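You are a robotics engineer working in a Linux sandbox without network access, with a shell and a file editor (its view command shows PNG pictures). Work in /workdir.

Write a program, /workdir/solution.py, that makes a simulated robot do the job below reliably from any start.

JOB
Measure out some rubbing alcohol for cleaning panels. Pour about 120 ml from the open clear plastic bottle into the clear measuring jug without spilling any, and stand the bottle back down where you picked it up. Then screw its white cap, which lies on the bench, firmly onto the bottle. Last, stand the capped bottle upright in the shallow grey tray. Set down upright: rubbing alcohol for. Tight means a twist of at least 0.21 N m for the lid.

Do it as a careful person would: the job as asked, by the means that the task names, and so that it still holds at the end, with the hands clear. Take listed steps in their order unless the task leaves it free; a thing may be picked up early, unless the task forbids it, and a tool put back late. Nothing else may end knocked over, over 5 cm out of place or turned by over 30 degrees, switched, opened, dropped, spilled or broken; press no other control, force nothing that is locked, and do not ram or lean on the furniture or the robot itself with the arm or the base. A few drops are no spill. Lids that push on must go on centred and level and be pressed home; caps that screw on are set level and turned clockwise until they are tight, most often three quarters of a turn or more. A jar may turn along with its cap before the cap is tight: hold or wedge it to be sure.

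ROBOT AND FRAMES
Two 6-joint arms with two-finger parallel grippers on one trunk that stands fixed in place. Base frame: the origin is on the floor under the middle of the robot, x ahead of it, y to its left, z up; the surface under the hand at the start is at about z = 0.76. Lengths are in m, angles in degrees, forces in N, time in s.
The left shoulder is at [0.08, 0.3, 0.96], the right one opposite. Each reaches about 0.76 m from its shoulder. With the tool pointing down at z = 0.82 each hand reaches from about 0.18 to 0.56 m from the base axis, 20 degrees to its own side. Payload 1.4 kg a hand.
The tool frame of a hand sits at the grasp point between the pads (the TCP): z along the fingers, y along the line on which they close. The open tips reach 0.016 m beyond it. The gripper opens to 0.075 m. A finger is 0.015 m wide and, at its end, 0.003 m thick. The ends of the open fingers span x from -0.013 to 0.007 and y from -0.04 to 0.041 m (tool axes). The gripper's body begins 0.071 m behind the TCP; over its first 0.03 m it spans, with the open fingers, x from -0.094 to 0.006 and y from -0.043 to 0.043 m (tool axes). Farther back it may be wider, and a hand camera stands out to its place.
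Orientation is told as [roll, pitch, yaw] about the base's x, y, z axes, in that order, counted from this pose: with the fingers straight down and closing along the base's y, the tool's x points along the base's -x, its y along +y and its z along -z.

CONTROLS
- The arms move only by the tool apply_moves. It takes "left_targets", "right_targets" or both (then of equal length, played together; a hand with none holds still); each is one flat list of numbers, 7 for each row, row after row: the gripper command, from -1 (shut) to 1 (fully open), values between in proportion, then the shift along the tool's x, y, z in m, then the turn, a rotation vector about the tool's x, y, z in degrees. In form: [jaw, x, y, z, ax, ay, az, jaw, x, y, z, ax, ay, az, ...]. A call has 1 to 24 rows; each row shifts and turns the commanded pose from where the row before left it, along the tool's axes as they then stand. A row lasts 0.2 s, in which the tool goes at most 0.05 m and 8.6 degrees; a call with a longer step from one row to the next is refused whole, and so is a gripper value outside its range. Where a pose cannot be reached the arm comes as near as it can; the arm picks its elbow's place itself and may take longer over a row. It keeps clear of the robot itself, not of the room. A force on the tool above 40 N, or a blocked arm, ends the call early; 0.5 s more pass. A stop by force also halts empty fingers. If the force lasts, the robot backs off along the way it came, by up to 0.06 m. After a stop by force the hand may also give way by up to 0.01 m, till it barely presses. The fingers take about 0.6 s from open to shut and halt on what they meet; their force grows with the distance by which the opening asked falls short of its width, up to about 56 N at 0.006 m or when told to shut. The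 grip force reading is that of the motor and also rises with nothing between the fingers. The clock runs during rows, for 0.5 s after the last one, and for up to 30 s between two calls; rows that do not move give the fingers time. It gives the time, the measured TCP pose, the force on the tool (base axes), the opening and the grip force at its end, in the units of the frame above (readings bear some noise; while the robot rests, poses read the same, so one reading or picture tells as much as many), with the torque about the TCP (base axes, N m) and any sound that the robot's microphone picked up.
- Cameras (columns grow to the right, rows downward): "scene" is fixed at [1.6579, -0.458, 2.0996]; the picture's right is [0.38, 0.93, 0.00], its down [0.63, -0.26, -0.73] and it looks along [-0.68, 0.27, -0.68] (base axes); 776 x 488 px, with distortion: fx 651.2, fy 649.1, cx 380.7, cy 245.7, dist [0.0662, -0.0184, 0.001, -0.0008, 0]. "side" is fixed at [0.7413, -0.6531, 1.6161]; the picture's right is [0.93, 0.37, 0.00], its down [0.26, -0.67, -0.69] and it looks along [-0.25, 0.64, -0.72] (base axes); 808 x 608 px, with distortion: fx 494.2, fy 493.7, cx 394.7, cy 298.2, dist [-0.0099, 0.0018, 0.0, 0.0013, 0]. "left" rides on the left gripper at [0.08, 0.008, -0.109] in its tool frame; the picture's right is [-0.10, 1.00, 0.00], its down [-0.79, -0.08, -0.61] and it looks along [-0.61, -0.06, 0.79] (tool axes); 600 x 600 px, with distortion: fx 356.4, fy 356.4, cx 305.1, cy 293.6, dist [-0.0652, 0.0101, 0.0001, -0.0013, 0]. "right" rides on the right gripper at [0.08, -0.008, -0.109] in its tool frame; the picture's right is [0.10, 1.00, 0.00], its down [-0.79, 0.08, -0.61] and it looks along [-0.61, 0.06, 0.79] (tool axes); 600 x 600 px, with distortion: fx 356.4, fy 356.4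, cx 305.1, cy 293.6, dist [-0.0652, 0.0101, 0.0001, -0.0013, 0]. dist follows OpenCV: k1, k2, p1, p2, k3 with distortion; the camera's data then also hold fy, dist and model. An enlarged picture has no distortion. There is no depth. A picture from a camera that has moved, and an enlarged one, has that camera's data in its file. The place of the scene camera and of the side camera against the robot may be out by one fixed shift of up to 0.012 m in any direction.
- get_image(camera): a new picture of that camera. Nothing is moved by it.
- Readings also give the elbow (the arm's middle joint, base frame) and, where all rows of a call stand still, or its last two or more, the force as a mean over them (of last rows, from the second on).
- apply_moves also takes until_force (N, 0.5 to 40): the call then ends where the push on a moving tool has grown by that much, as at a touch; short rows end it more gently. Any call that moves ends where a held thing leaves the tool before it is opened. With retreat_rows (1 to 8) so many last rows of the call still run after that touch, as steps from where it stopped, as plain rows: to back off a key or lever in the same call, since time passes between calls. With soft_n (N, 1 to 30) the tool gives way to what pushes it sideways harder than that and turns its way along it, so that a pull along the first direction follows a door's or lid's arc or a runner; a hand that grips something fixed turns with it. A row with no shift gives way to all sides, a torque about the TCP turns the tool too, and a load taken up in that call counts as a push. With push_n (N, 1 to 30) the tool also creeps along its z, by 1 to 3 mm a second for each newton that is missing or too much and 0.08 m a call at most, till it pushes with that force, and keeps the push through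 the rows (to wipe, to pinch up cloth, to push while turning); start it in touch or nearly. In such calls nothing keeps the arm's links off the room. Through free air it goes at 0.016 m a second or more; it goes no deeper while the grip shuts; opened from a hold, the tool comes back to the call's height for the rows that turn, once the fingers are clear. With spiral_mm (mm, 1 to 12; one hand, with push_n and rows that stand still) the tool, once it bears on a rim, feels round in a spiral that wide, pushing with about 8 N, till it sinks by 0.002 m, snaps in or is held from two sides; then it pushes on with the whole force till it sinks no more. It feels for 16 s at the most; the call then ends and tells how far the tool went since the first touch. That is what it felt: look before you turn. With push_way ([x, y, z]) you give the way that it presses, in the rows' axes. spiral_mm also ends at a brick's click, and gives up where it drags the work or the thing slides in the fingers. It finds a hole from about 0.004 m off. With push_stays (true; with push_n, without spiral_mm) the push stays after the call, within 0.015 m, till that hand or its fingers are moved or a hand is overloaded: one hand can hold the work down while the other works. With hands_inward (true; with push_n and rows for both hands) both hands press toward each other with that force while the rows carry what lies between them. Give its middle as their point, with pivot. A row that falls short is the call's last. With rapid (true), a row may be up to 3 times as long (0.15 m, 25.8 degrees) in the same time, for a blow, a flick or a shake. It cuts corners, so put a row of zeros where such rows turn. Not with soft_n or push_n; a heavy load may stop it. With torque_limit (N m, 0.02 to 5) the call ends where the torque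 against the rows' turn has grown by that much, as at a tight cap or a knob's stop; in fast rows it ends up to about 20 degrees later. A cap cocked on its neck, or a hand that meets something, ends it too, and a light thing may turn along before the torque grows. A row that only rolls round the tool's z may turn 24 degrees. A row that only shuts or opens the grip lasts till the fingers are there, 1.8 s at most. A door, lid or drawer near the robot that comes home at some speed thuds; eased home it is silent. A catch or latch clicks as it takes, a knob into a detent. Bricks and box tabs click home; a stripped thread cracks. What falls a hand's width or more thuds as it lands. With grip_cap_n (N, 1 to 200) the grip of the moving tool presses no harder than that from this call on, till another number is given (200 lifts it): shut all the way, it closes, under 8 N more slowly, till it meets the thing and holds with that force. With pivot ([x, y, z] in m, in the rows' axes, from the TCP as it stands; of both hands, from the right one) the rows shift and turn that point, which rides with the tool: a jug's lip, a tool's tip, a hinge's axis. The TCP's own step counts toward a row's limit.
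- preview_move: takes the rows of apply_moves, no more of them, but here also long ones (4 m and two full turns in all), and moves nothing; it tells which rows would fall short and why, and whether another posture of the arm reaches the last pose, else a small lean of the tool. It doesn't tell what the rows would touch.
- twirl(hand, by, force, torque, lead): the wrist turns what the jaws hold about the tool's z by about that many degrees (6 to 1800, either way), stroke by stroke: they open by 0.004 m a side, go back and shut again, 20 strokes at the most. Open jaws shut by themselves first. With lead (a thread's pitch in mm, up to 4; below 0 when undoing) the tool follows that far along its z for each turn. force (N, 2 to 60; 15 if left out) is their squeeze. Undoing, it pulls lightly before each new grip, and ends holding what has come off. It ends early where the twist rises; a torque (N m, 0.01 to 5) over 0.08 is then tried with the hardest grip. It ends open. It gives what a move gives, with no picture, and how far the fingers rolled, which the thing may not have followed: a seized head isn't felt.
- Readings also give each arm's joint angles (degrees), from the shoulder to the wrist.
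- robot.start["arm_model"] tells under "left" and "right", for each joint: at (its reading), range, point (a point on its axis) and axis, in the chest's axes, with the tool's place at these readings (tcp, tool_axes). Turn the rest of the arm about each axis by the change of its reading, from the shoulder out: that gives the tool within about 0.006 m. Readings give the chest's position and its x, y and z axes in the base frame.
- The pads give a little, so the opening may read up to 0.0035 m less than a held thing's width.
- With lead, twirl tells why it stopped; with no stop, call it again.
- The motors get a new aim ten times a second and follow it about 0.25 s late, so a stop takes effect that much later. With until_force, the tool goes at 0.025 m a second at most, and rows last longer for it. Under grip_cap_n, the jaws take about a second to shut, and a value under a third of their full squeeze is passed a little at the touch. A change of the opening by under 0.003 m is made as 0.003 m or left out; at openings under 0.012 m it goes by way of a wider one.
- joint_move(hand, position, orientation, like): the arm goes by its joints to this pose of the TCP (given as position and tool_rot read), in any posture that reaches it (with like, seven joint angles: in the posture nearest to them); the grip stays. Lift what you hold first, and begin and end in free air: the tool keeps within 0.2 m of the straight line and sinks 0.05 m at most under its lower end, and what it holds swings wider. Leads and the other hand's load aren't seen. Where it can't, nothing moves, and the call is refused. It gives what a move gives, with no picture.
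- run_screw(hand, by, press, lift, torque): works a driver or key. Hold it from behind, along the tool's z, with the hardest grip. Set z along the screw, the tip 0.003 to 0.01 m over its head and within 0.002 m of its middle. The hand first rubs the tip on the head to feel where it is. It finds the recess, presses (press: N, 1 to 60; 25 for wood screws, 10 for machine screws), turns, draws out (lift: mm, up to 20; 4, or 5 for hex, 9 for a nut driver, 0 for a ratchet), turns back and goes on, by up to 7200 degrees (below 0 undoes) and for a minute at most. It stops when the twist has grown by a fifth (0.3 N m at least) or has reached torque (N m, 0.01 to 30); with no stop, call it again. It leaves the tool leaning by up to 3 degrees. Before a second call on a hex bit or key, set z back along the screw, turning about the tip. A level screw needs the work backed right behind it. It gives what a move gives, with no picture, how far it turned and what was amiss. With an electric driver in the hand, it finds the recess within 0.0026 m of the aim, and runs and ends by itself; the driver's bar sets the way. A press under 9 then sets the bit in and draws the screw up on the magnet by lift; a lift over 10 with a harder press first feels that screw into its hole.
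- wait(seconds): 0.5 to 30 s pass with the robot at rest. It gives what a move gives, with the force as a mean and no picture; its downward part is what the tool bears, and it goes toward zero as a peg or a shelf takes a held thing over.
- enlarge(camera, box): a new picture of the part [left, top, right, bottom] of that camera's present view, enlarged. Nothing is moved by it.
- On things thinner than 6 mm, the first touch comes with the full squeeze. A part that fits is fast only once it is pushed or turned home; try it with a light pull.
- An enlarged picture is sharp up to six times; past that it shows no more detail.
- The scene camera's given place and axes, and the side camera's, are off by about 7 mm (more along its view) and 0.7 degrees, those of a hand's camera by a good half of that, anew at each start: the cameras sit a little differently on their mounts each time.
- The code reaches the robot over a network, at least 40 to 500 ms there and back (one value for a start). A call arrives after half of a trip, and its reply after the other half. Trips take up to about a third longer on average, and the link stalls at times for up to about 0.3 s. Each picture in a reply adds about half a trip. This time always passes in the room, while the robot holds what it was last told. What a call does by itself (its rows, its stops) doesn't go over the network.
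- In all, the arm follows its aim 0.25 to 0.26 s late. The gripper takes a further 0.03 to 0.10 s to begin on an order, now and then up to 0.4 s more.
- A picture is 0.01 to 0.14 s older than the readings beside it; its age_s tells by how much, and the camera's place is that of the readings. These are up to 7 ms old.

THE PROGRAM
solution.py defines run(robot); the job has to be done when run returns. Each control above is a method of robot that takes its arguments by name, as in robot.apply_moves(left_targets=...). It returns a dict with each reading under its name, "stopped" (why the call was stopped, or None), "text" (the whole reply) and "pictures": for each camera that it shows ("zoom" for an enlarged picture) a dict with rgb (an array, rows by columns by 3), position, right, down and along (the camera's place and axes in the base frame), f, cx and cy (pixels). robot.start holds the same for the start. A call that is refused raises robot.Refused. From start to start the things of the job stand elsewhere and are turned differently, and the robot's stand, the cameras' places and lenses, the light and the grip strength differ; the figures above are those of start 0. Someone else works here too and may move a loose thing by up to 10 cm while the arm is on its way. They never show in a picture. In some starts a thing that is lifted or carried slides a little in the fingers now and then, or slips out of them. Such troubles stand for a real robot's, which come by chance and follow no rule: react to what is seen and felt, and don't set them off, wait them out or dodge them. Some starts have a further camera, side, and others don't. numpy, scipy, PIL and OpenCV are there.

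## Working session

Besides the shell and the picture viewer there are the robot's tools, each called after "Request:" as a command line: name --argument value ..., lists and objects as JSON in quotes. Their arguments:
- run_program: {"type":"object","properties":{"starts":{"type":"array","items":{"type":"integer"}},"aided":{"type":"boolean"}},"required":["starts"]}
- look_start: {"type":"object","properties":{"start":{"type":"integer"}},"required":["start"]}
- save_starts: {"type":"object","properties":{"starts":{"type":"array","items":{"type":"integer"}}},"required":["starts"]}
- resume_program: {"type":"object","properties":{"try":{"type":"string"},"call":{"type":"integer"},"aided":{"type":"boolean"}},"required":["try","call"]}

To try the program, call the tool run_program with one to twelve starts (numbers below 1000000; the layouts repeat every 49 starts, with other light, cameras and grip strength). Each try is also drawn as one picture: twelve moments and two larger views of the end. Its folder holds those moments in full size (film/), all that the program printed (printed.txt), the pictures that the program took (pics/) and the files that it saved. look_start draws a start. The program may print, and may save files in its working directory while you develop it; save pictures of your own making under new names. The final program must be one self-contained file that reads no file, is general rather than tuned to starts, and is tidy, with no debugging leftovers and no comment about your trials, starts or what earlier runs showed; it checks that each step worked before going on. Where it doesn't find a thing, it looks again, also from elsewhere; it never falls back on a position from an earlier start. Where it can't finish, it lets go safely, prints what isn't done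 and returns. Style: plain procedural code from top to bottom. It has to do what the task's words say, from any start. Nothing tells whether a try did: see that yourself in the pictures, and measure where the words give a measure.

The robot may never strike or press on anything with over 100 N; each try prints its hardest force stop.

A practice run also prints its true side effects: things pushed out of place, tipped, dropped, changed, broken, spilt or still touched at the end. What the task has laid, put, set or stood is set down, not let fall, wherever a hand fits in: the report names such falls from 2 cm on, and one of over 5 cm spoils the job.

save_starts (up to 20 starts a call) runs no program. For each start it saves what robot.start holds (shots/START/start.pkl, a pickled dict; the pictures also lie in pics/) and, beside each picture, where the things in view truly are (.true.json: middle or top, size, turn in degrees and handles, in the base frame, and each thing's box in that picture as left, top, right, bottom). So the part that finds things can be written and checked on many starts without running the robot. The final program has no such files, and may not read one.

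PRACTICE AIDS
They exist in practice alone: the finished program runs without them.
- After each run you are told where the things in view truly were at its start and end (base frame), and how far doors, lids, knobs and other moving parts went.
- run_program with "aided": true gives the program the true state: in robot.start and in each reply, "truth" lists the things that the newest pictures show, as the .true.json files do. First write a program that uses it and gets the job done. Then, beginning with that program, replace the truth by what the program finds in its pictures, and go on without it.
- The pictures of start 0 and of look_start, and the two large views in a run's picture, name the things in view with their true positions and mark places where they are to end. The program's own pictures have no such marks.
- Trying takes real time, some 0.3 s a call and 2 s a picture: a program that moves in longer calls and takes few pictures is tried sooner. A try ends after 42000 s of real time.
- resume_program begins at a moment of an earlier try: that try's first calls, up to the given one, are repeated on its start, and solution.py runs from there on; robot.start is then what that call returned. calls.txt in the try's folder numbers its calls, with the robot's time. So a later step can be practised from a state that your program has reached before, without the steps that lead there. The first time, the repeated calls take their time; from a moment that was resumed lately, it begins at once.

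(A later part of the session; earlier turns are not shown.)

View /workdir/runs/018_start1/film.png

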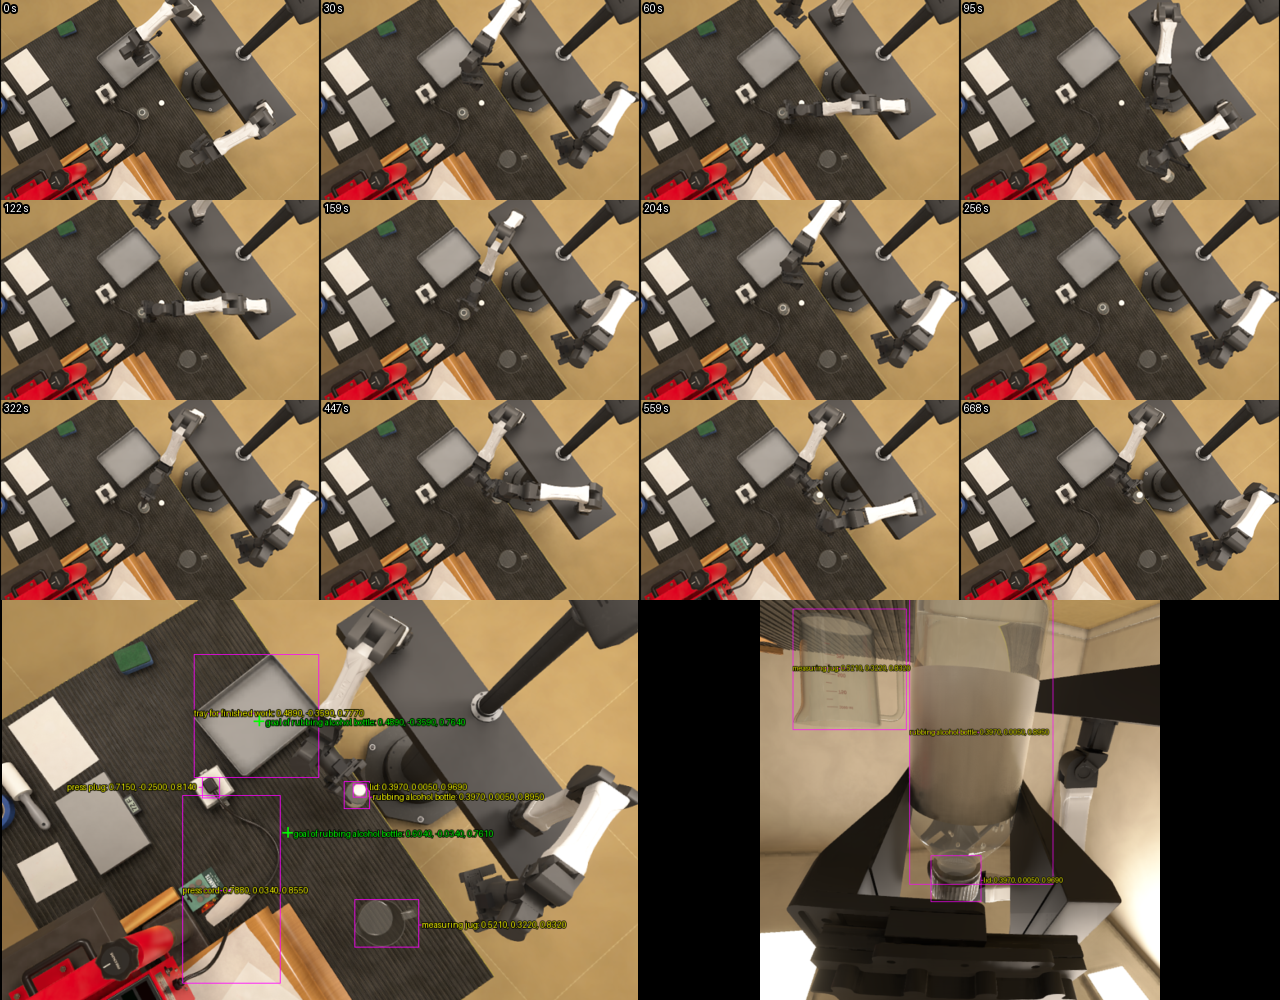

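```bash
cd /workdir; cat dev/build.sh; wc -l parts/*.py; cat parts/a_base.py parts/b_move.py
```

```text
#!/bin/bash
cd /workdir; cat parts/*.py "$@" > solution.py
  206 parts/a_base.py
   97 parts/b_move.py
  147 parts/c_cam.py
  147 parts/d_room.py
  222 parts/e_find.py
   84 parts/f_survey.py
  129 parts/g_grasp.py
  141 parts/h_pour.py
  116 parts/i_cap.py
   72 parts/j_run.py
 1361 total
"""Pour 120 ml from the bottle into the jug, stand the bottle back, cap it, stand it in the tray."""
from functools import lru_cache

import cv2
import numpy as np
from scipy.optimize import least_squares, minimize
from scipy.spatial.distance import cdist
from scipy.spatial.transform import Rotation

# Lengths are in m, angles in degrees, volumes in ml.
BENCH = 0.76                        # height of the bench top
RIB = 0.0142                        # pitch of the mat's ribs, which run along y
UP = np.array([0.0, 0.0, 1.0])
TOOL_DOWN = np.diag([-1.0, 1.0, -1.0])
JOINTS = [0, 1, 3, 4, 5, 6]         # the six real joints among the seven that are read
JAW = 0.075                         # widest opening
TRAY = np.array([0.15, 0.12, 0.035])  # half length, half width, height
TRAY_FLOOR = 0.004
JUG_RIM, JUG_FLOOR = 0.145, 0.004   # heights over the jug's foot
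LIP, COLLAR = 0.158, 0.142          # heights over the bottle's foot
CAP_HOME = 0.146                    # height over the bottle's foot of the rim of a cap that is screwed down
DOSE = 120.0


class Setback(Exception):
    """Something is not as a step needs it; the step has to be begun again."""


# ---------------------------------------------------------------- geometry

def unit(v):
    v = np.asarray(v, float)
    return v / np.linalg.norm(v, axis=-1, keepdims=True)


def spin(vector):
    """Rotation matrix of a rotation vector in radians."""
    return cv2.Rodrigues(np.asarray(vector, float))[0]


def spin_of(R):
    """Rotation vector, in radians, of a rotation matrix."""
    return Rotation.from_matrix(R).as_rotvec()


def turn(axis, degrees):
    return spin(unit(axis) * np.radians(degrees))


def angle_between(a, b):
    return np.degrees(np.arccos(np.clip(unit(a) @ unit(b), -1, 1)))


def swing(a, b):
    """The least rotation that takes direction a to direction b."""
    axis = np.cross(unit(a), unit(b))
    return turn(axis, angle_between(a, b)) if np.linalg.norm(axis) > 1e-9 else np.eye(3)


def heading(degrees):
    return np.array([np.cos(np.radians(degrees)), np.sin(np.radians(degrees)), 0.0])


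def bearing(v):
    return np.degrees(np.arctan2(v[1], v[0]))


def aim(azimuth, pitch, roll=0.0):
    """Tool axes with the fingers toward an azimuth, so many degrees below the level."""
    return turn(UP, azimuth) @ turn([0, 1, 0], pitch - 90) @ TOOL_DOWN @ turn(UP, roll)


def blend(a, b, step=0.02, step_angle=5.0):
    """Poses on the straight way from pose a (left out) to pose b."""
    w = spin_of(b[1] @ a[1].T)
    n = max(1, int(np.ceil(max(np.linalg.norm(b[0] - a[0]) / step, np.degrees(np.linalg.norm(w)) / step_angle))))
    return [(a[0] + (b[0] - a[0]) * k / n, spin(w * k / n) @ a[1]) for k in range(1, n + 1)]


# ---------------------------------------------------------------- arm model
# The readings come from the motors, so each arm gets a model of its errors that is fitted to
# pictures of the mat. All poses below are true poses unless they are called "read".

# Likely values and spreads of: joint offsets, sag per N m, tilt of the arm's foot, error of the TCP
# at the start, and turn of the camera on its mount.
LIKELY_ERRORS = np.r_[[0, 0, 0.7, 0, 0, 0], [0.05, 0.03, 0.25, 0.6], np.radians([0, -1.3, 0]), [0] * 6]
ERROR_SPREADS = np.r_[[0.4, 0.5, 0.6, 3.0, 2.0, 4.0], [0.02, 0.04, 0.12, 0.3], np.radians([0.15, 0.35, 0.1]),
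                      [0.002] * 3, np.radians([0.3] * 3)]
LINK_WEIGHTS = np.array([12.0, 9.0, 4.0, 3.5, 6.0])


def read_pose(reply, hand):
    R = Rotation.from_euler("xyz", reply[hand + "_tool_rot"], degrees=True).as_matrix() @ TOOL_DOWN
    return np.array(reply[hand + "_position"]), R


def camera_axes(picture):
    return Rotation.from_matrix(np.c_[picture["right"], picture["down"], picture["along"]]).as_matrix()


def make_arm(robot, hand):
    model, chest = robot.start["arm_model"][hand], np.array(robot.start["chest position"])
    axes = unit(np.array(model["axis"])[JOINTS])
    arm = {"robot": robot, "hand": hand, "side": 1 if hand == "left" else -1, "jaw": 1.0,
           "home": np.array(model["at"])[JOINTS], "range": np.array(model["range"])[JOINTS],
           "points": np.array(model["point"])[JOINTS] + chest, "axes": axes,
           "tcp": np.array(model["tcp"]) + chest,
           "tool": Rotation.from_matrix(np.array(model["tool_axes"]).T).as_matrix(),
           "levelled": [], "mount_shift": np.zeros(3), "held": None, "reply": robot.start}
    p, R = read_pose(robot.start, hand)
    picture = robot.start["pictures"][hand]
    arm["mount_read"] = (R.T @ (picture["position"] - p), R.T @ camera_axes(picture))
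    arm["lens"] = {key: picture[key] for key in ("f", "fy", "cx", "cy", "dist")}
    arm["width"] = len(picture["rgb"])
    arm["sent"] = joints_now(arm)
    set_errors(arm, np.zeros(len(ERROR_SPREADS)))
    return arm


def chain(arm, q):
    """The TCP's pose, and the joints' points and axes, of a faultless arm."""
    R, t, points, axes = np.eye(3), np.zeros(3), [], []
    for point, axis, angle in zip(arm["points"], arm["axes"], np.radians(q - arm["home"])):
        points.append(R @ point + t)
        axes.append(R @ axis)
        R = R @ spin(axis * angle)
        t = points[-1] - R @ point
    return R @ arm["tcp"] + t, R @ arm["tool"], np.array(points), np.array(axes)


def sag_torques(arm, q):
    """Torque of the links' weight on joints 2 to 5."""
    p, R, points, axes = chain(arm, q)
    middles = np.vstack([(points[1:4] + points[2:5]) / 2, points[5], p + R @ [-0.044, 0, -0.09]])
    levers = np.array([LINK_WEIGHTS[i - 1:] @ (middles[i - 1:] - points[i]) for i in range(1, 5)])
    return levers[:, 0] * axes[1:5, 1] - levers[:, 1] * axes[1:5, 0]


def joint_errors(arm, q):
    return arm["offsets"] + np.r_[0, arm["sag"] * sag_torques(arm, q), 0]


def set_errors(arm, x):
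    e = LIKELY_ERRORS + x * ERROR_SPREADS
    arm.update(errors=x, offsets=e[:6], sag=e[6:10], foot=spin(e[10:13]))
    arm["shift"] = arm["tcp"] + e[13:16] - arm["foot"] @ chain(arm, arm["home"] + joint_errors(arm, arm["home"]))[0]
    arm["mount"] = (spin(e[16:19]) @ (arm["mount_read"][0] + arm["mount_shift"]), spin(e[16:19]) @ arm["mount_read"][1])


def true_pose(arm, q):
    p, R = chain(arm, q + joint_errors(arm, q))[:2]
    return arm["foot"] @ p + arm["shift"], arm["foot"] @ R


def solve_chain(arm, p, R, q, offsets):
    """Joint readings that, with these offsets, bring the chain to a pose; and by how much they miss."""
    for _ in range(30):
        at, axes_now, points, axes = chain(arm, q + offsets)
        miss = np.r_[p - at, 0.2 * cv2.Rodrigues(R @ axes_now.T)[0][:, 0]]
        if miss @ miss < 1e-9:
            break
        J = np.r_[np.cross(axes, at - points).T, 0.2 * axes.T]
        dq = np.degrees(J.T @ np.linalg.solve(J @ J.T + 2e-5 * np.eye(6), miss))
        moved = np.clip(q + dq * min(1, 30 / np.abs(dq).max()), arm["range"][:, 0], arm["range"][:, 1])
        if np.abs(moved - q).max() < 0.002:
            break
        q = moved
    return q, np.linalg.norm(miss)


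def joints_for(arm, pose, q=None, spare=2.0):
    """Joint readings for a true pose, or None if it is out of reach."""
    q = arm["home"] if q is None else q
    p, R = arm["foot"].T @ (pose[0] - arm["shift"]), arm["foot"].T @ pose[1]
    for _ in range(2):
        q, miss = solve_chain(arm, p, R, q, joint_errors(arm, q))
        if miss > 0.004:
            return None
    room = min((q - arm["range"][:, 0]).min(), (arm["range"][:, 1] - q).min())
    return q if miss < 0.0003 and room >= spare and q[2] > 22 else None


def joints_now(arm):
    q = np.array(arm["reply"][arm["hand"] + "_joint angles"])[JOINTS]
    return solve_chain(arm, *read_pose(arm["reply"], arm["hand"]), q, 0)[0]


def pose_now(arm):
    return true_pose(arm, joints_now(arm))


def camera_at(arm, pose):
    return pose[0] + pose[1] @ arm["mount"][0], pose[1] @ arm["mount"][1]


def calibrate(arm):
    """Fit the arm's errors to all of its pictures that were levelled on the mat."""
    def misfit(x):
        set_errors(arm, x)
        rows = [x]
        for q, height, axes, weights in arm["levelled"]:
            C, A = camera_at(arm, true_pose(arm, q))
            r = weights @ np.r_[spin_of(axes @ A.T), height - C[2]]
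            rows.append(r / (1 + r @ r / 9) ** 0.25)
        return np.concatenate(rows)
    set_errors(arm, least_squares(misfit, arm["errors"], max_nfev=12, ftol=1e-3).x)


# ---------------------------------------------------------------- moving
# The joints are soft, so the command leads the arm. arm["sent"] is the posture last commanded.

def gap(arm):
    return arm["reply"][arm["hand"] + "_finger_gap"]


def take_reply(arm, reply):
    """Note the newest readings, and make sure that both hands still have what they held."""
    arm["reply"] = arm["other"]["reply"] = reply
    for each in (arm, arm["other"]):
        held = each["held"]
        if held and gap(each) < held["width"] - 0.008:
            each["held"] = None
            raise Setback(f"the {held['name']} slipped out of the fingers")


def wait(arm, seconds):
    take_reply(arm, arm["robot"].wait(seconds=seconds))


def lead_now(arm):
    return arm["sent"] - joints_now(arm)


def command(arm, postures, **options):
    """Command these postures, one row each. Returns whether a torque limit ended the move."""
    p, R = chain(arm, arm["sent"])[:2]
    rows = []
    for q in postures:
        for p_next, R_next in blend((p, R), chain(arm, q)[:2], 0.048, 8.4):
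            rows.append((q, [arm["jaw"], *(R.T @ (p_next - p)), *np.degrees(spin_of(R.T @ R_next))]))
            p, R = p_next, R_next
    for first in range(0, len(rows), 24):
        batch = rows[first:first + 24]
        targets = {arm["hand"] + "_targets": [float(v) for _, row in batch for v in row]}
        arm["reply"] = reply = arm["robot"].apply_moves(**targets, **options)
        arm["sent"] = joints_now(arm) if reply["stopped"] else batch[-1][0]
        take_reply(arm, reply)
        if reply["stopped"]:
            if "torque_limit" in options and "torque" in reply["stopped"]:
                return True
            raise Setback(reply["stopped"])
    return False


def play(arm, postures, **options):
    """Take the arm through postures; the command keeps the lead that it has."""
    return command(arm, np.array(postures) + lead_now(arm), **options)


def postures_along(arm, poses, q=None, spare=0.5):
    """Postures for one pose after another, or None if any is out of reach."""
    postures = []
    for pose in poses:
        q = joints_for(arm, pose, q, spare)
        if q is None:
            return None
        postures.append(q)
    return postures


def follow(arm, poses, **options):
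    postures = postures_along(arm, poses, joints_now(arm))
    if postures is None:
        raise Setback(f"the {arm['hand']} hand cannot reach where it has to go")
    return play(arm, postures, **options)


def move(arm, pose, step=0.015):
    """Move the tool on a straight line."""
    follow(arm, blend(pose_now(arm), pose, step))


def settle(arm, pose, within=0.0015, tries=3):
    """Take out what the joints' friction and sag have left of the way to a pose."""
    for _ in range(tries):
        p, R = pose_now(arm)
        if np.linalg.norm(p - pose[0]) < within and np.linalg.norm(spin_of(R @ pose[1].T)) < 0.015:
            break
        move(arm, pose, 0.008)


def joint_line(arm, q_from, q_to, step=0.03, step_angle=7.0):
    """Postures on the straight way in joint space, close enough together to be rows."""
    coarse = [chain(arm, q_from + (q_to - q_from) * k / 6)[:2] for k in range(7)]
    n = 6 * max(max(np.linalg.norm(b[0] - a[0]) / step, np.degrees(np.linalg.norm(spin_of(b[1] @ a[1].T))) / step_angle)
                for a, b in zip(coarse, coarse[1:]))
    n = max(1, int(np.ceil(n)))
    return [q_from + (q_to - q_from) * k / n for k in range(1, n + 1)]


def set_jaw(arm, opening, **options):
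    arm["jaw"] = float(np.clip(2 * opening / JAW - 1, -1, 1))
    command(arm, [arm["sent"]] * 4, **options)
```

```bash
cd /workdir; cat parts/c_cam.py parts/d_room.py parts/e_find.py
```

```text
# ---------------------------------------------------------------- pictures
# A view is a picture with its camera's true place C and axes A (columns: right, down, along).

def rays(view, pixels):
    """Directions, in the camera's axes, of these pixels."""
    K = np.array([[view["f"], 0, view["cx"]], [0, view["fy"], view["cy"]], [0, 0, 1]])
    flat = cv2.undistortPoints(np.asarray(pixels, float).reshape(-1, 1, 2), K, view["dist"]).reshape(-1, 2)
    return np.c_[flat, np.ones(len(flat))]


def project(view, points):
    """Pixels of points; those behind the camera or far outside its field land far off the picture."""
    d = (np.asarray(points) - view["C"]) @ view["A"]
    depth = np.maximum(d[..., 2], 1e-6)
    x, y = d[..., 0] / depth, d[..., 1] / depth
    r2 = x * x + y * y
    k1, k2, p1, p2 = view["dist"][:4]
    scale = 1 + k1 * r2 + k2 * r2 * r2
    u = view["cx"] + view["f"] * (x * scale + 2 * p1 * x * y + p2 * (r2 + 2 * x * x))
    v = view["cy"] + view["fy"] * (y * scale + 2 * p2 * x * y + p1 * (r2 + 2 * y * y))
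    return np.where((r2 < 3)[..., None], np.stack([u, v], -1), -5000.0)


def make_view(picture):
    return {"rgb": np.asarray(picture["rgb"]), "f": picture["f"], "fy": picture.get("fy", picture["f"]),
            "cx": picture["cx"], "cy": picture["cy"], "dist": np.asarray(picture.get("dist", np.zeros(5)), float),
            "C": np.asarray(picture["position"], float), "A": camera_axes(picture)}


def rib_direction(view, shade, usable):
    """The direction in which the mat's ribs seem to run, and the pixels that show ribs."""
    smooth = cv2.GaussianBlur(shade, (0, 0), 0.8)
    gx, gy = cv2.Scharr(smooth, -1, 1, 0) / 32, cv2.Scharr(smooth, -1, 0, 1) / 32
    a, b, c = (cv2.GaussianBlur(t, (0, 0), 3) for t in (gx * gx, gx * gy, gy * gy))
    picked = np.zeros_like(usable)
    picked[4:-4:3, 4:-4:3] = True
    picked &= usable & (np.hypot(a - c, 2 * b) > 0.6 * (a + c + 1e-5))
    if picked.sum() < 600:
        return None, None
    across = 0.5 * np.arctan2(2 * b, a - c)[picked]
    pixels, along = np.argwhere(picked)[:, ::-1], np.c_[-np.sin(across), np.cos(across)]
    normals = unit(np.cross(rays(view, pixels - along), rays(view, pixels + along)) @ view["A"].T)
    direction = np.array([0.0, 1.0, 0.0])
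    for width in (0.2, 0.15, 0.1, 0.07, 0.05, 0.03, 0.03, 0.03):
        weight = np.clip(1 - (normals @ direction / width) ** 2, 0, 1) ** 2
        direction = np.linalg.eigh((normals * weight[:, None]).T @ normals)[1][:, 0]
        direction = direction * np.sign(direction[1])
    agree = np.zeros_like(shade)
    agree[picked] = weight > 0.3
    return direction, usable & (cv2.blur(agree, (15, 15)) > 0.6 / 9)


def level_on_mat(view, doubt):
    """The camera's height and axes, and their weights, as the mat's evenly spaced ribs give them; or None."""
    grey = view["rgb"].mean(2).astype(np.float32)
    shade = np.log(grey + 10)
    directions = rays(view, np.argwhere(grey >= 0)[:, ::-1]).reshape(*grey.shape, 3)
    usable = (unit(directions) @ view["A"][2] < -0.3) & (cv2.dilate(cv2.blur(grey, (7, 7)), np.ones((7, 7))) < 135)
    direction, ribs = rib_direction(view, shade, usable)
    if direction is None or ribs.sum() < 9000:
        return None
    A = swing(direction, [0, 1, 0]) @ view["A"]
    ripple = np.clip(shade - cv2.GaussianBlur(shade, (0, 0), 8), -0.25, 0.25)[ribs]
    d = directions[ribs] @ A.T
    profile, bins = np.histogram(np.arctan2(d[:, 0], -d[:, 2]), np.arange(-1.3, 1.3, 0.002), weights=ripple)
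    angles, profile = bins[:-1][profile != 0] + 0.001, profile[profile != 0]

    def power(phases, weights):
        wave = np.exp(2j * np.pi / RIB * phases)
        return sum(np.abs(w @ weights) ** 2 for w in (wave, wave * wave, wave * wave * wave))

    heights = view["C"][2] - BENCH + np.arange(-0.003, 0.003, 0.0005 / doubt) * doubt
    tilts = np.radians(np.arange(-doubt, doubt, 0.15))
    powers = np.array([power(heights[:, None] * np.tan(angles + tilt), profile) for tilt in tilts])
    i, j = np.unravel_index(powers.argmax(), powers.shape)
    A = spin([0, -tilts[i], 0]) @ A
    every = max(1, len(ripple) // 25000)
    d, ripple = directions[ribs][::every] @ A.T, ripple[::every]

    def blur(x):
        turned = d @ spin(x[:3] * 0.003).T
        return -power((heights[j] + x[3] * 0.001) * turned[:, 0] / -turned[:, 2], ripple) / len(ripple) / (ripple @ ripple)

    best = minimize(blur, np.zeros(4), method="BFGS", options={"gtol": 1e-4})
    if -best.fun < 0.15:
        return None
    h = heights[j]
    x, y = (h * d[:, :2] / -d[:, 2:]).T
    slopes = np.c_[x * y / h, -h - x * x / h, -y, x / h, np.ones(len(x))] * ripple[:, None]
    scale = np.array([0.0002, 0.0005, 0.0002, 0.0005])
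    spread = np.linalg.inv(slopes.T @ slopes / (ripple @ ripple))[:4, :4] * np.outer(scale, scale)
    weights = np.linalg.inv(np.linalg.cholesky(spread + np.diag([0.0017, 0.0017, 0.0017, 0.0005]) ** 2))
    return BENCH + h + best.x[3] * 0.001, spin(best.x[:3] * 0.003) @ A, weights


def place_view(arm, view):
    """Give a view the place that the arm's model, as it now stands, finds for it."""
    C, A = camera_at(arm, true_pose(arm, view["q"]))
    view["C"], view["A"] = C + A @ view["offset"], A @ view["crop"]
    return view


def look(arm, box=None):
    """A view from the hand's camera, enlarged if a box is given."""
    robot, hand, q = arm["robot"], arm["hand"], joints_now(arm)
    shift, axes = arm["mount_read"]
    reply = robot.get_image(camera=hand) if box is None else robot.enlarge(camera=hand, box=[int(v) for v in box])
    view = make_view(reply["pictures"][hand if box is None else "zoom"])
    if box is None:
        R = view["A"] @ axes.T
        q = solve_chain(arm, view["C"] - R @ shift, R, q, 0)[0]
    p, R = chain(arm, q)[:2]
    view.update(q=q, hand=hand, offset=(view["C"] - p - R @ shift) @ R @ axes, crop=(R @ axes).T @ view["A"],
                free=np.ones(view["rgb"].shape[:2], np.uint8))
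    return place_view(arm, view)


def look_closely(arm, point, radius):
    """An enlarged view of a ball of this radius round a point."""
    C, A = camera_at(arm, pose_now(arm))
    half = np.clip(arm["lens"]["f"] * radius / ((point - C) @ A[:, 2]), 50, 280)
    u, v = np.clip(project({**arm["lens"], "C": C, "A": A}, point), half, arm["width"] - 1 - half)
    return look(arm, [u - half, v - half, u + half, v + half])


def look_at_bench(arm):
    """A whole view with the robot masked out. It also refines the arm's model."""
    view = look(arm)
    levelled = level_on_mat(view, 10.0 if len(arm["levelled"]) < 3 else 2.0)
    if levelled:
        arm["levelled"].append((view["q"], *levelled))
        calibrate(arm)
        place_view(arm, view)
    view["free"] = free_pixels(view, np.vstack([robot_balls(arm, view["q"]), robot_balls(arm["other"])]))
    return view


def free_pixels(view, balls):
    """Which pixels the robot doesn't cover."""
    free = np.full(view["rgb"].shape[:2], 255, np.uint8)
    depths = (balls[:, :3] - view["C"]) @ view["A"][:, 2]
    for (u, v), depth, radius in zip(project(view, balls[:, :3]), depths, balls[:, 3]):
        if depth > 0.02 and u > -4000:
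            cv2.circle(free, (int(u), int(v)), int(view["f"] * (radius + 0.004) / depth), 0, -1)
    return free


# ---------------------------------------------------------------- room to move
# The robot's parts and what it holds are balls (x, y, z, radius). The things on the bench are sets
# of upright posts (x, y, radius, height). room[name] is the foot and the azimuth of a thing that
# stands in a known place.

POSTS = {"bottle": [(0, 0, 0.031, 0.125), (0, 0, 0.018, 0.164)],
         "cap": [(0, 0, 0.016, 0.016)],
         "jug": [(0, 0, 0.062, 0.147), (-0.058, 0, 0.014, 0.147), (0.083, 0, 0.02, 0.142)],
         "tray": [(a * (TRAY[0] - 0.006), b * (TRAY[1] - 0.006), 0.008, TRAY[2])
                  for k in np.linspace(-1, 1, 21) for a, b in ((k, 1), (k, -1), (1, k), (-1, k))]}


def balls_between(a, b, radius, spacing=0.02):
    n = int(np.ceil(np.linalg.norm(np.subtract(b, a)) / spacing)) + 1
    return np.c_[np.linspace(a, b, n), np.full(n, radius)]


@lru_cache(maxsize=None)
def hand_balls(opening):
    """The hand in its tool axes."""
    balls = [balls_between((-0.044, 0, -0.095), (-0.044, 0, -0.19), 0.029),
             balls_between((0.0, 0, -0.13), (0.07, 0, -0.122), 0.008),
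             balls_between((0.087, -0.006, -0.119), (0.087, 0.006, -0.119), 0.021)]
    for y in (-0.031, 0.0, 0.031):
        balls.append(balls_between((-0.082, y, -0.078), (-0.006, y, -0.078), 0.014))
    for side in (-1, 1):
        for x, z, thick in ((-0.006, 0.014, 0.003), (-0.018, 0.0, 0.006), (-0.036, -0.02, 0.010),
                            (-0.055, -0.04, 0.019), (-0.081, -0.06, 0.028)):
            y = side * (opening + thick) / 2
            balls.append(balls_between((x, y, z), (0.007 - thick / 2, y, z), thick / 2 + 0.001, 0.012))
    return np.vstack(balls)


def load_balls(held):
    """What a hand holds, in its tool axes."""
    if held is None:
        return np.zeros((0, 4))
    if held["name"] == "cap":
        balls = np.array([(0, 0, 0.012, 0.018)])
    else:
        balls = np.vstack([balls_between((0, 0, 0.032), (0, 0, 0.108), 0.032), [(0, 0, 0.15, 0.02)],
                           [(*(0.024 * heading(a) + 0.009 * UP), 0.009) for a in range(0, 360, 45)]])
    return placed(balls, (held["foot"], swing(UP, held["axis"])))


def placed(balls, pose):
    return np.c_[pose[0] + balls[:, :3] @ pose[1].T, balls[:, 3]]


def robot_balls(arm, q=None):
    """An arm with its hand and what it holds, in a posture or as it stands."""
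    q = joints_now(arm) if q is None else q
    p, R, points, axes = chain(arm, q + joint_errors(arm, q))
    hand = np.vstack([hand_balls(round(gap(arm), 3)), load_balls(arm["held"])])
    balls = np.vstack([balls_between(points[1], points[2], 0.042, 0.04), balls_between(points[2], points[3], 0.04, 0.03),
                       balls_between(points[3], points[4] + 0.028 * axes[4], 0.04, 0.03), placed(hand, (p, R))])
    return placed(balls, (arm["shift"], arm["foot"]))


def room_round(balls, room, others, without=None):
    """The least distance from these balls to the things on the bench, to other balls and to the bench.

    The bench's height is well known, so the hand may come closer to it than to the rest.
    """
    distances = [balls[:, 2] - BENCH + 0.015, (cdist(balls[:, :3], others[:, :3]) - others[:, 3]).min(1)]
    for name, place in room.items():
        if name != without:
            posts = np.array(POSTS[name])
            middles = place["foot"] + posts[:, :2] @ turn(UP, place["azimuth"]).T[:2]
            beside = np.maximum(cdist(balls[:, :2], middles[:, :2]) - posts[:, 2], 0)
            distances.append(np.hypot(beside, np.maximum(balls[:, 2:3] - middles[:, 2] - posts[:, 3], 0)).min(1))
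    return (np.min(distances, 0) - balls[:, 3]).min()


def clearance(arm, room, postures, without=None):
    balls = np.vstack([robot_balls(arm, q) for q in postures])
    return room_round(balls, room, robot_balls(arm["other"]), without)


def first_good(options, enough, least):
    """Of (clearance, option) pairs, the first option that is clear enough, else the clearest; or None."""
    best = (least, None)
    for pair in options:
        if pair[0] >= enough:
            return pair[1]
        best = max(best, pair, key=lambda each: each[0])
    return best[1]


def rest_posture(arm):
    return joints_for(arm, (np.array([0.32, 0.36 * arm["side"], 1.08]), aim(-20 * arm["side"], 60)))


def raised(arm, q):
    """A posture above this one, in which the arm clears everything on the bench."""
    p, R = true_pose(arm, q)
    balls = robot_balls(arm, q)
    rise = max(0, BENCH + 0.2 - (balls[:, 2] - balls[:, 3]).min())
    outward = heading(bearing(p - arm["points"][0]))
    for back in (0, 0.04, 0.08, 0.12, 0.16, -0.04):
        above = joints_for(arm, (p + rise * UP - back * outward, R), q)
        if above is not None:
            return above
    return q


def go(arm, room, goal):
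    """Take the arm to a posture by a way that is free."""
    start = joints_now(arm)
    ends = clearance(arm, room, [start, goal])
    above_start, above_goal = raised(arm, start), raised(arm, goal)
    detours = [[], [above_start], [above_goal], [above_start, above_goal]]
    if arm["held"] is None:
        detours.append([above_start, rest_posture(arm), above_goal])

    def ways():
        for detour in detours:
            stops = [start, *detour, goal]
            way = [q for a, b in zip(stops, stops[1:]) for q in joint_line(arm, a, b, 0.018 if arm["held"] else 0.03)]
            yield clearance(arm, room, way), way

    way = first_good(ways(), min(0.03, ends - 0.2 * abs(ends)), min(0.008, ends - 0.003))
    if way is None:
        raise Setback(f"the {arm['hand']} arm has no free way")
    play(arm, way)


def go_to(arm, room, pose):
    goal = joints_for(arm, pose)
    if goal is None:
        raise Setback(f"the {arm['hand']} hand cannot reach where it has to go")
    go(arm, room, goal)
    settle(arm, pose, 0.003)


def back_out(arm, room, name):
    """Take the open hand straight away from a thing."""
    p, R = pose_now(arm)
    back = -heading(bearing(R[:, 2]))
    ways = [postures_along(arm, blend((p, R), (p + a * back + b * UP, R), 0.012), joints_now(arm))
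            for a, b in ((0.075, 0.035), (0.06, 0.07), (0.03, 0.1), (0, 0.11), (0.04, 0.04))]
    way = first_good(((clearance(arm, room, way[1:], name), way) for way in ways if way), 0.016, -1)
    if way is None:
        raise Setback(f"the {arm['hand']} hand cannot back out")
    play(arm, way)


# ---------------------------------------------------------------- finding things
# A round thing is known by its outline, a table of probes. Each probe compares the picture just
# inside and just outside of an edge. Its columns: height, radius, angle from the side that faces the
# camera (nan on a silhouette), side of the silhouette, slope of the wall, kind of edge, weight.

# The inside is brighter, is darker, is seen through plastic, is the mat seen through plastic, or just differs.
BRIGHT, DARK, VEIL, HAZE, ANY = range(5)


def arc(z, radius, first, last, n, kind, weight=1.0):
    return [(z, radius, np.radians(a), 0, 0, kind, weight) for a in np.linspace(first, last, n)]


def flanks(z0, r0, z1, r1, n, kind, weight=1.0):
    return [(z, r, np.nan, side, (r1 - r0) / (z1 - z0), kind, weight)
            for side in (-1, 1) for z, r in np.linspace((z0, r0), (z1, r1), n)]


OUTLINES = {name: np.array(probes) for name, probes in {
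    "cap": arc(0.0005, 0.016, -75, 75, 9, BRIGHT) + arc(0.0155, 0.0156, 105, 255, 9, BRIGHT)
    + flanks(0.003, 0.016, 0.013, 0.016, 3, BRIGHT),
    "bottle": flanks(0.038, 0.031, 0.092, 0.031, 8, BRIGHT) + arc(0.034, 0.031, -70, 70, 10, BRIGHT)
    + arc(0.096, 0.031, 110, 250, 10, BRIGHT, 0.7) + arc(0.142, 0.0162, 0, 340, 18, BRIGHT, 0.5)
    + arc(0.142, 0.0128, 0, 340, 18, DARK, 0.3) + flanks(0.006, 0.031, 0.028, 0.031, 3, VEIL, 0.5),
    "jug": flanks(0.006, 0.0502, 0.12, 0.0585, 14, VEIL, 0.7) + arc(0.145, 0.06, 100, 260, 16, VEIL, 0.7)
    + arc(0.0, 0.0495, -75, 75, 14, HAZE) + arc(0.004, 0.048, 80, 280, 18, HAZE),
    "near bottle": flanks(0.006, 0.031, 0.104, 0.031, 16, ANY) + flanks(0.112, 0.0286, 0.134, 0.0154, 4, ANY, 0.7)
    + arc(0.034, 0.031, -60, 60, 12, ANY) + arc(0.096, 0.031, -60, 60, 12, ANY) + arc(0.1425, 0.0162, -80, 80, 10, ANY),
    "near cap": arc(0.0, 0.016, -80, 80, 20, BRIGHT) + arc(0.016, 0.0156, 110, 250, 12, BRIGHT, 0.7)
    + flanks(0.002, 0.016, 0.013, 0.016, 8, BRIGHT),
    "collar": arc(0.1413, 0.016, -85, 85, 20, BRIGHT) + arc(0.1428, 0.016, 95, 125, 4, BRIGHT)
    + arc(0.1428, 0.016, 235, 265, 4, BRIGHT) + arc(0.143, 0.013, -70, 70, 12, DARK, 0.5),
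    "jug foot": arc(0.0, 0.0495, -70, 70, 20, BRIGHT) + arc(JUG_FLOOR, 0.048, -70, 70, 20, BRIGHT)
    + flanks(0.006, 0.0502, 0.05, 0.0535, 8, VEIL),
}.items()}
SURE = {"bottle": 0.25, "cap": 0.38, "jug": 0.22, "tray": 0.33,     # the least scores that count as seen
        "near bottle": 0.05, "near cap": 0.2, "collar": 0.2}


def shade_at(view, pixels, blur):
    """Log colours at these pixels, blurred by so many pixels."""
    level = max(0, int(round(2 * np.log2(blur / 0.6))))
    shades = view.setdefault("shades", {})
    if level not in shades:
        shades[level] = cv2.GaussianBlur(np.log(view["rgb"].astype(np.float32) + 12), (0, 0), 0.6 * 2 ** (level / 2))
    return cv2.remap(shades[level], pixels.astype(np.float32), None, cv2.INTER_LINEAR, borderMode=cv2.BORDER_REPLICATE)


def seen_at(view, pixels):
    return cv2.remap(view["free"], pixels.astype(np.float32), None, cv2.INTER_NEAREST) > 0


def edge_votes(view, points, tangents, kinds, reach):
    """How well each edge shows (-1 to 1), and whether it is in sight. The inside lies left of the tangent."""
    inward = reach * unit(np.cross(view["C"] - points, tangents))
    inner, outer = project(view, points + inward), project(view, points - inward)
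    seen = seen_at(view, inner) & seen_at(view, outer)
    if not seen.any():
        return np.zeros(seen.shape), seen
    blur = 0.22 * np.median(np.linalg.norm(inner[seen] - outer[seen], axis=1))
    inside, outside = shade_at(view, inner, blur), shade_at(view, outer, blur)
    step = (inside - outside).mean(-1)
    dim = np.tanh((4.95 - outside.mean(-1)) / 0.15)
    bluer = np.tanh((inside - outside) @ [-20, 0, 20]) * np.exp(-step * step * 2)
    veil, haze = step * dim / 0.2, step / 0.3
    differs = np.linalg.norm(inside - outside, axis=-1)
    votes = np.choose(kinds, [step / (np.abs(step) + 0.35), -step / (np.abs(step) + 0.35),
                              1.2 * veil / (1 + veil * veil) + 0.3 * bluer,
                              (1.2 * haze / (1 + haze * haze) + 0.3 * bluer) * (dim + 1) / 2,
                              differs / (differs + 0.3) - 0.2])
    return votes * seen, seen


def outline_votes(view, outline, bases, axes, reach):
    z, r, angle, side, slope, kind = outline.T[:6]
    to_camera = view["C"] - bases
    height = (to_camera * axes).sum(1, keepdims=True)
    away = np.linalg.norm(to_camera - height * axes, axis=1, keepdims=True)
    u = ((to_camera - height * axes) / away)[:, None]
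    w = np.cross(axes[:, None], u)
    angle = np.where(side == 0, angle, side * np.arccos(np.clip((r + slope * (height - z)) / away, -1, 1)))[..., None]
    out = np.cos(angle) * u + np.sin(angle) * w
    points = bases[:, None] + z[:, None] * axes[:, None] + r[:, None] * out
    tangents = np.where(side[:, None] == 0, np.cos(angle) * w - np.sin(angle) * u,
                        side[:, None] * (axes[:, None] + slope[:, None] * out))
    return edge_votes(view, points, tangents, kind.astype(int), reach)


def outline_score(views, outline, bases, axes, reach):
    """For each base point and axis, how well the outline shows in the views; and in how many views' worth."""
    axes, weights = np.broadcast_to(axes, bases.shape), outline[:, 6] / outline[:, 6].sum()
    votes, seen = np.sum([np.array(outline_votes(view, outline, bases, axes, reach)) @ weights for view in views], 0)
    return votes / (seen + 0.15 * len(views)), seen


def close_in(score, spans, reaches, samples=300):
    """The numbers, each within about its span of zero, that score best as the probes' reach narrows."""
    random = np.random.default_rng(0)
    best, spread = np.zeros(len(spans)), np.diag(np.square(spans) / 3)
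    for reach in reaches:
        tried = np.vstack([best, random.multivariate_normal(best, spread, samples)])
        scores = score(tried, reach)
        top = tried[np.argsort(-scores)[:max(8, samples // 25)]]
        best, spread = top[:4].mean(0), 1.2 * np.cov(top.T) + 0.06 * spread
    return best, scores.max()


def find_standing(views, name, near=None, within=0.0):
    """The foot of a round thing that stands on the bench, anywhere or near a place, and how well it shows."""
    outline = OUTLINES[name]
    if near is None:
        spots = np.mgrid[0.26:0.80:0.009, -0.66:0.62:0.009].reshape(2, -1).T
    else:
        spots = np.mgrid[-within:within + 0.001:0.006, -within:within + 0.001:0.006].reshape(2, -1).T + near[:2]
    spots = np.c_[spots, np.full(len(spots), BENCH)]
    scores = outline_score(views, outline[::2] if near is None else outline, spots, UP, 0.007)[0]
    found = []
    while len(found) < 3 and scores.max() > -1:
        spot = spots[scores.argmax()]
        scores[np.linalg.norm(spots - spot, axis=1) < 0.025] = -1
        shift, score = close_in(lambda x, reach: outline_score(views, outline, spot + x @ np.eye(2, 3), UP, reach)[0],
                                [0.009, 0.009], [0.004, 0.003, 0.002, 0.002], 100)
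        found.append((spot + shift @ np.eye(2, 3), score))
    return max(found, key=lambda each: each[1])


def find_handle(views, jug):
    """The azimuth of the jug's handle, told by the red numbers of the scale, which lie 84 degrees before it."""
    azimuths = np.arange(0, 360, 3)
    heights = np.array([0.0345, 0.05, 0.065, 0.079, 0.0935, 0.1065, 0.1195])
    outward = np.array([heading(azimuth - 84) for azimuth in azimuths])
    points = jug + outward[:, None] * (0.0495 + 0.0735 * heights)[:, None] + heights[:, None] * UP
    scores = np.zeros(len(azimuths))
    for view in views:
        pixels = project(view, points)
        redness, seen = shade_at(view, pixels, 0.9) @ [1, -1, 0], seen_at(view, pixels)
        ripple = np.tanh(np.diff(redness) * [-1, 1, -1, 1, -1, 1] / 0.05)
        scores += (ripple * seen[:, 1:] * seen[:, :-1]).sum(1)
    return azimuths[sum(np.roll(scores, k) for k in (-2, -1, 0, 1, 2)).argmax()]


def tray_score(views, places, reach):
    """For each place (x, y, azimuth), how well the tray's outline shows in the views."""
    steps = np.linspace(-0.75, 0.75, 6)
    spots = np.array([(k, step) for k in (1, -1) for step in steps] + [(step, k) for k in (1, -1) for step in steps])
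    turns = np.exp(1j * np.radians(places[:, 2:]))
    rim, out = places[:, :2] @ [[1], [1j]] + turns * (spots * TRAY[:2] @ [1, 1j]), turns * (np.fix(spots) @ [1, 1j])
    rim, out = (np.stack([z.real, z.imag, 0 * z.real], -1) for z in (rim, out))
    votes, seen = 0, 0
    for view in views:
        facing = ((view["C"] - rim) * out).sum(-1, keepdims=True) > 0
        points = rim + BENCH * UP + np.where(facing, -0.005 * out, TRAY[2] * UP)
        view_votes, view_seen = edge_votes(view, points, np.cross(UP, out), BRIGHT, reach)
        votes, seen = votes + view_votes.mean(1), seen + view_seen.mean(1)
    return votes / (seen + 0.15 * len(views))


def find_tray(views, near=None, within=0.0):
    """The tray's place (x, y, azimuth), anywhere or near a place, and how well it shows."""
    if near is None:
        places = np.mgrid[0.3:0.74:0.025, -0.66:0.62:0.025, 0:180:10].reshape(3, -1).T
    else:
        places = np.mgrid[-within:within + 0.001:0.015, -within:within + 0.001:0.015, -30:31:6].reshape(3, -1).T + near
    place = places[tray_score(views, places, 0.02).argmax()]
    found = []
    for first in (place, place + [0, 0, 90]):
        shift, score = close_in(lambda x, reach: tray_score(views, first + x, reach), [0.04, 0.04, 8],
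                                [0.02, 0.012, 0.008, 0.005, 0.004])
        found.append((first + shift, score))
    return max(found, key=lambda each: each[1])


def find(views, name, near=None):
    """Where a thing stands, anywhere or as far from a place as it may have been moved; None if it isn't seen."""
    if name == "tray":
        place, score = find_tray(views, near and np.r_[near["foot"][:2], near["azimuth"]], 0.12)
        foot, azimuth = np.r_[place[:2], BENCH], place[2]
    else:
        foot, score = find_standing(views, name, near and near["foot"], 0.12)
        azimuth = find_handle(views, foot) if name == "jug" else 0.0
    return {"foot": foot, "azimuth": azimuth} if score > SURE[name] else None


def fit_outline(view, name, foot, axis, spans, reaches):
    """The foot and axis of a round thing that is seen from near by, and how well it shows.

    The spans tell how far the guess may be out: sideways, in depth, along the axis, and in the lean of the axis
    (radians) sideways and in depth.
    """
    outline, spans = OUTLINES[name], np.array(spans) + 1e-9
    sideways = unit(np.cross(axis, view["C"] - foot))
    frame = np.array([sideways, np.cross(axis, sideways), axis])

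    def moved(x):
        axes = unit(axis + x[:, 3:] @ frame[:2])
        return foot + x[:, :3] @ frame - outline[:, 0].mean() * (axes - axis), axes

    def score(x, reach):
        return outline_score([view], outline, *moved(x), reach)[0] - 0.01 * np.square(x / spans).sum(1)

    best, best_score = close_in(score, spans, reaches, 500)
    feet, axes = moved(best[None])
    return feet[0], axes[0], best_score


def fit_mount(arm, views):
    """Find where the camera sits on the hand from the outline of the open fingers in its views."""
    corners = np.array([(-0.0493, 0.0405, -0.0285), (-0.0086, 0.0381, 0.0155), (0.005, 0.0381, 0.0155),
                        (0.005, 0.0404, 0.0155), (0.0067, 0.0467, -0.0195), (0.0067, 0.0616, -0.0535)])
    probes = np.array([(a + (b - a) * (k + 0.5) / n, b - a)
                       for a, b, n in zip(corners, corners[1:], (8, 2, 2, 6, 6)) for k in range(n)])
    points, tangents = np.vstack([probes, probes * [1, -1, 1]]).transpose(1, 0, 2)
    on_hand = [{**view, "C": arm["mount_read"][0], "A": arm["mount_read"][1], "free": np.ones_like(view["free"])}
               for view in views]

    def score(shifts, reach):
        return np.mean([edge_votes(view, points - shifts[:, None], tangents, ANY, reach)[0] for view in on_hand], (0, 2))

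    arm["mount_shift"] = close_in(score, [0.008] * 3, [0.004, 0.003, 0.002, 0.0012, 0.0008, 0.0006, 0.0006])[0]
    calibrate(arm)
```

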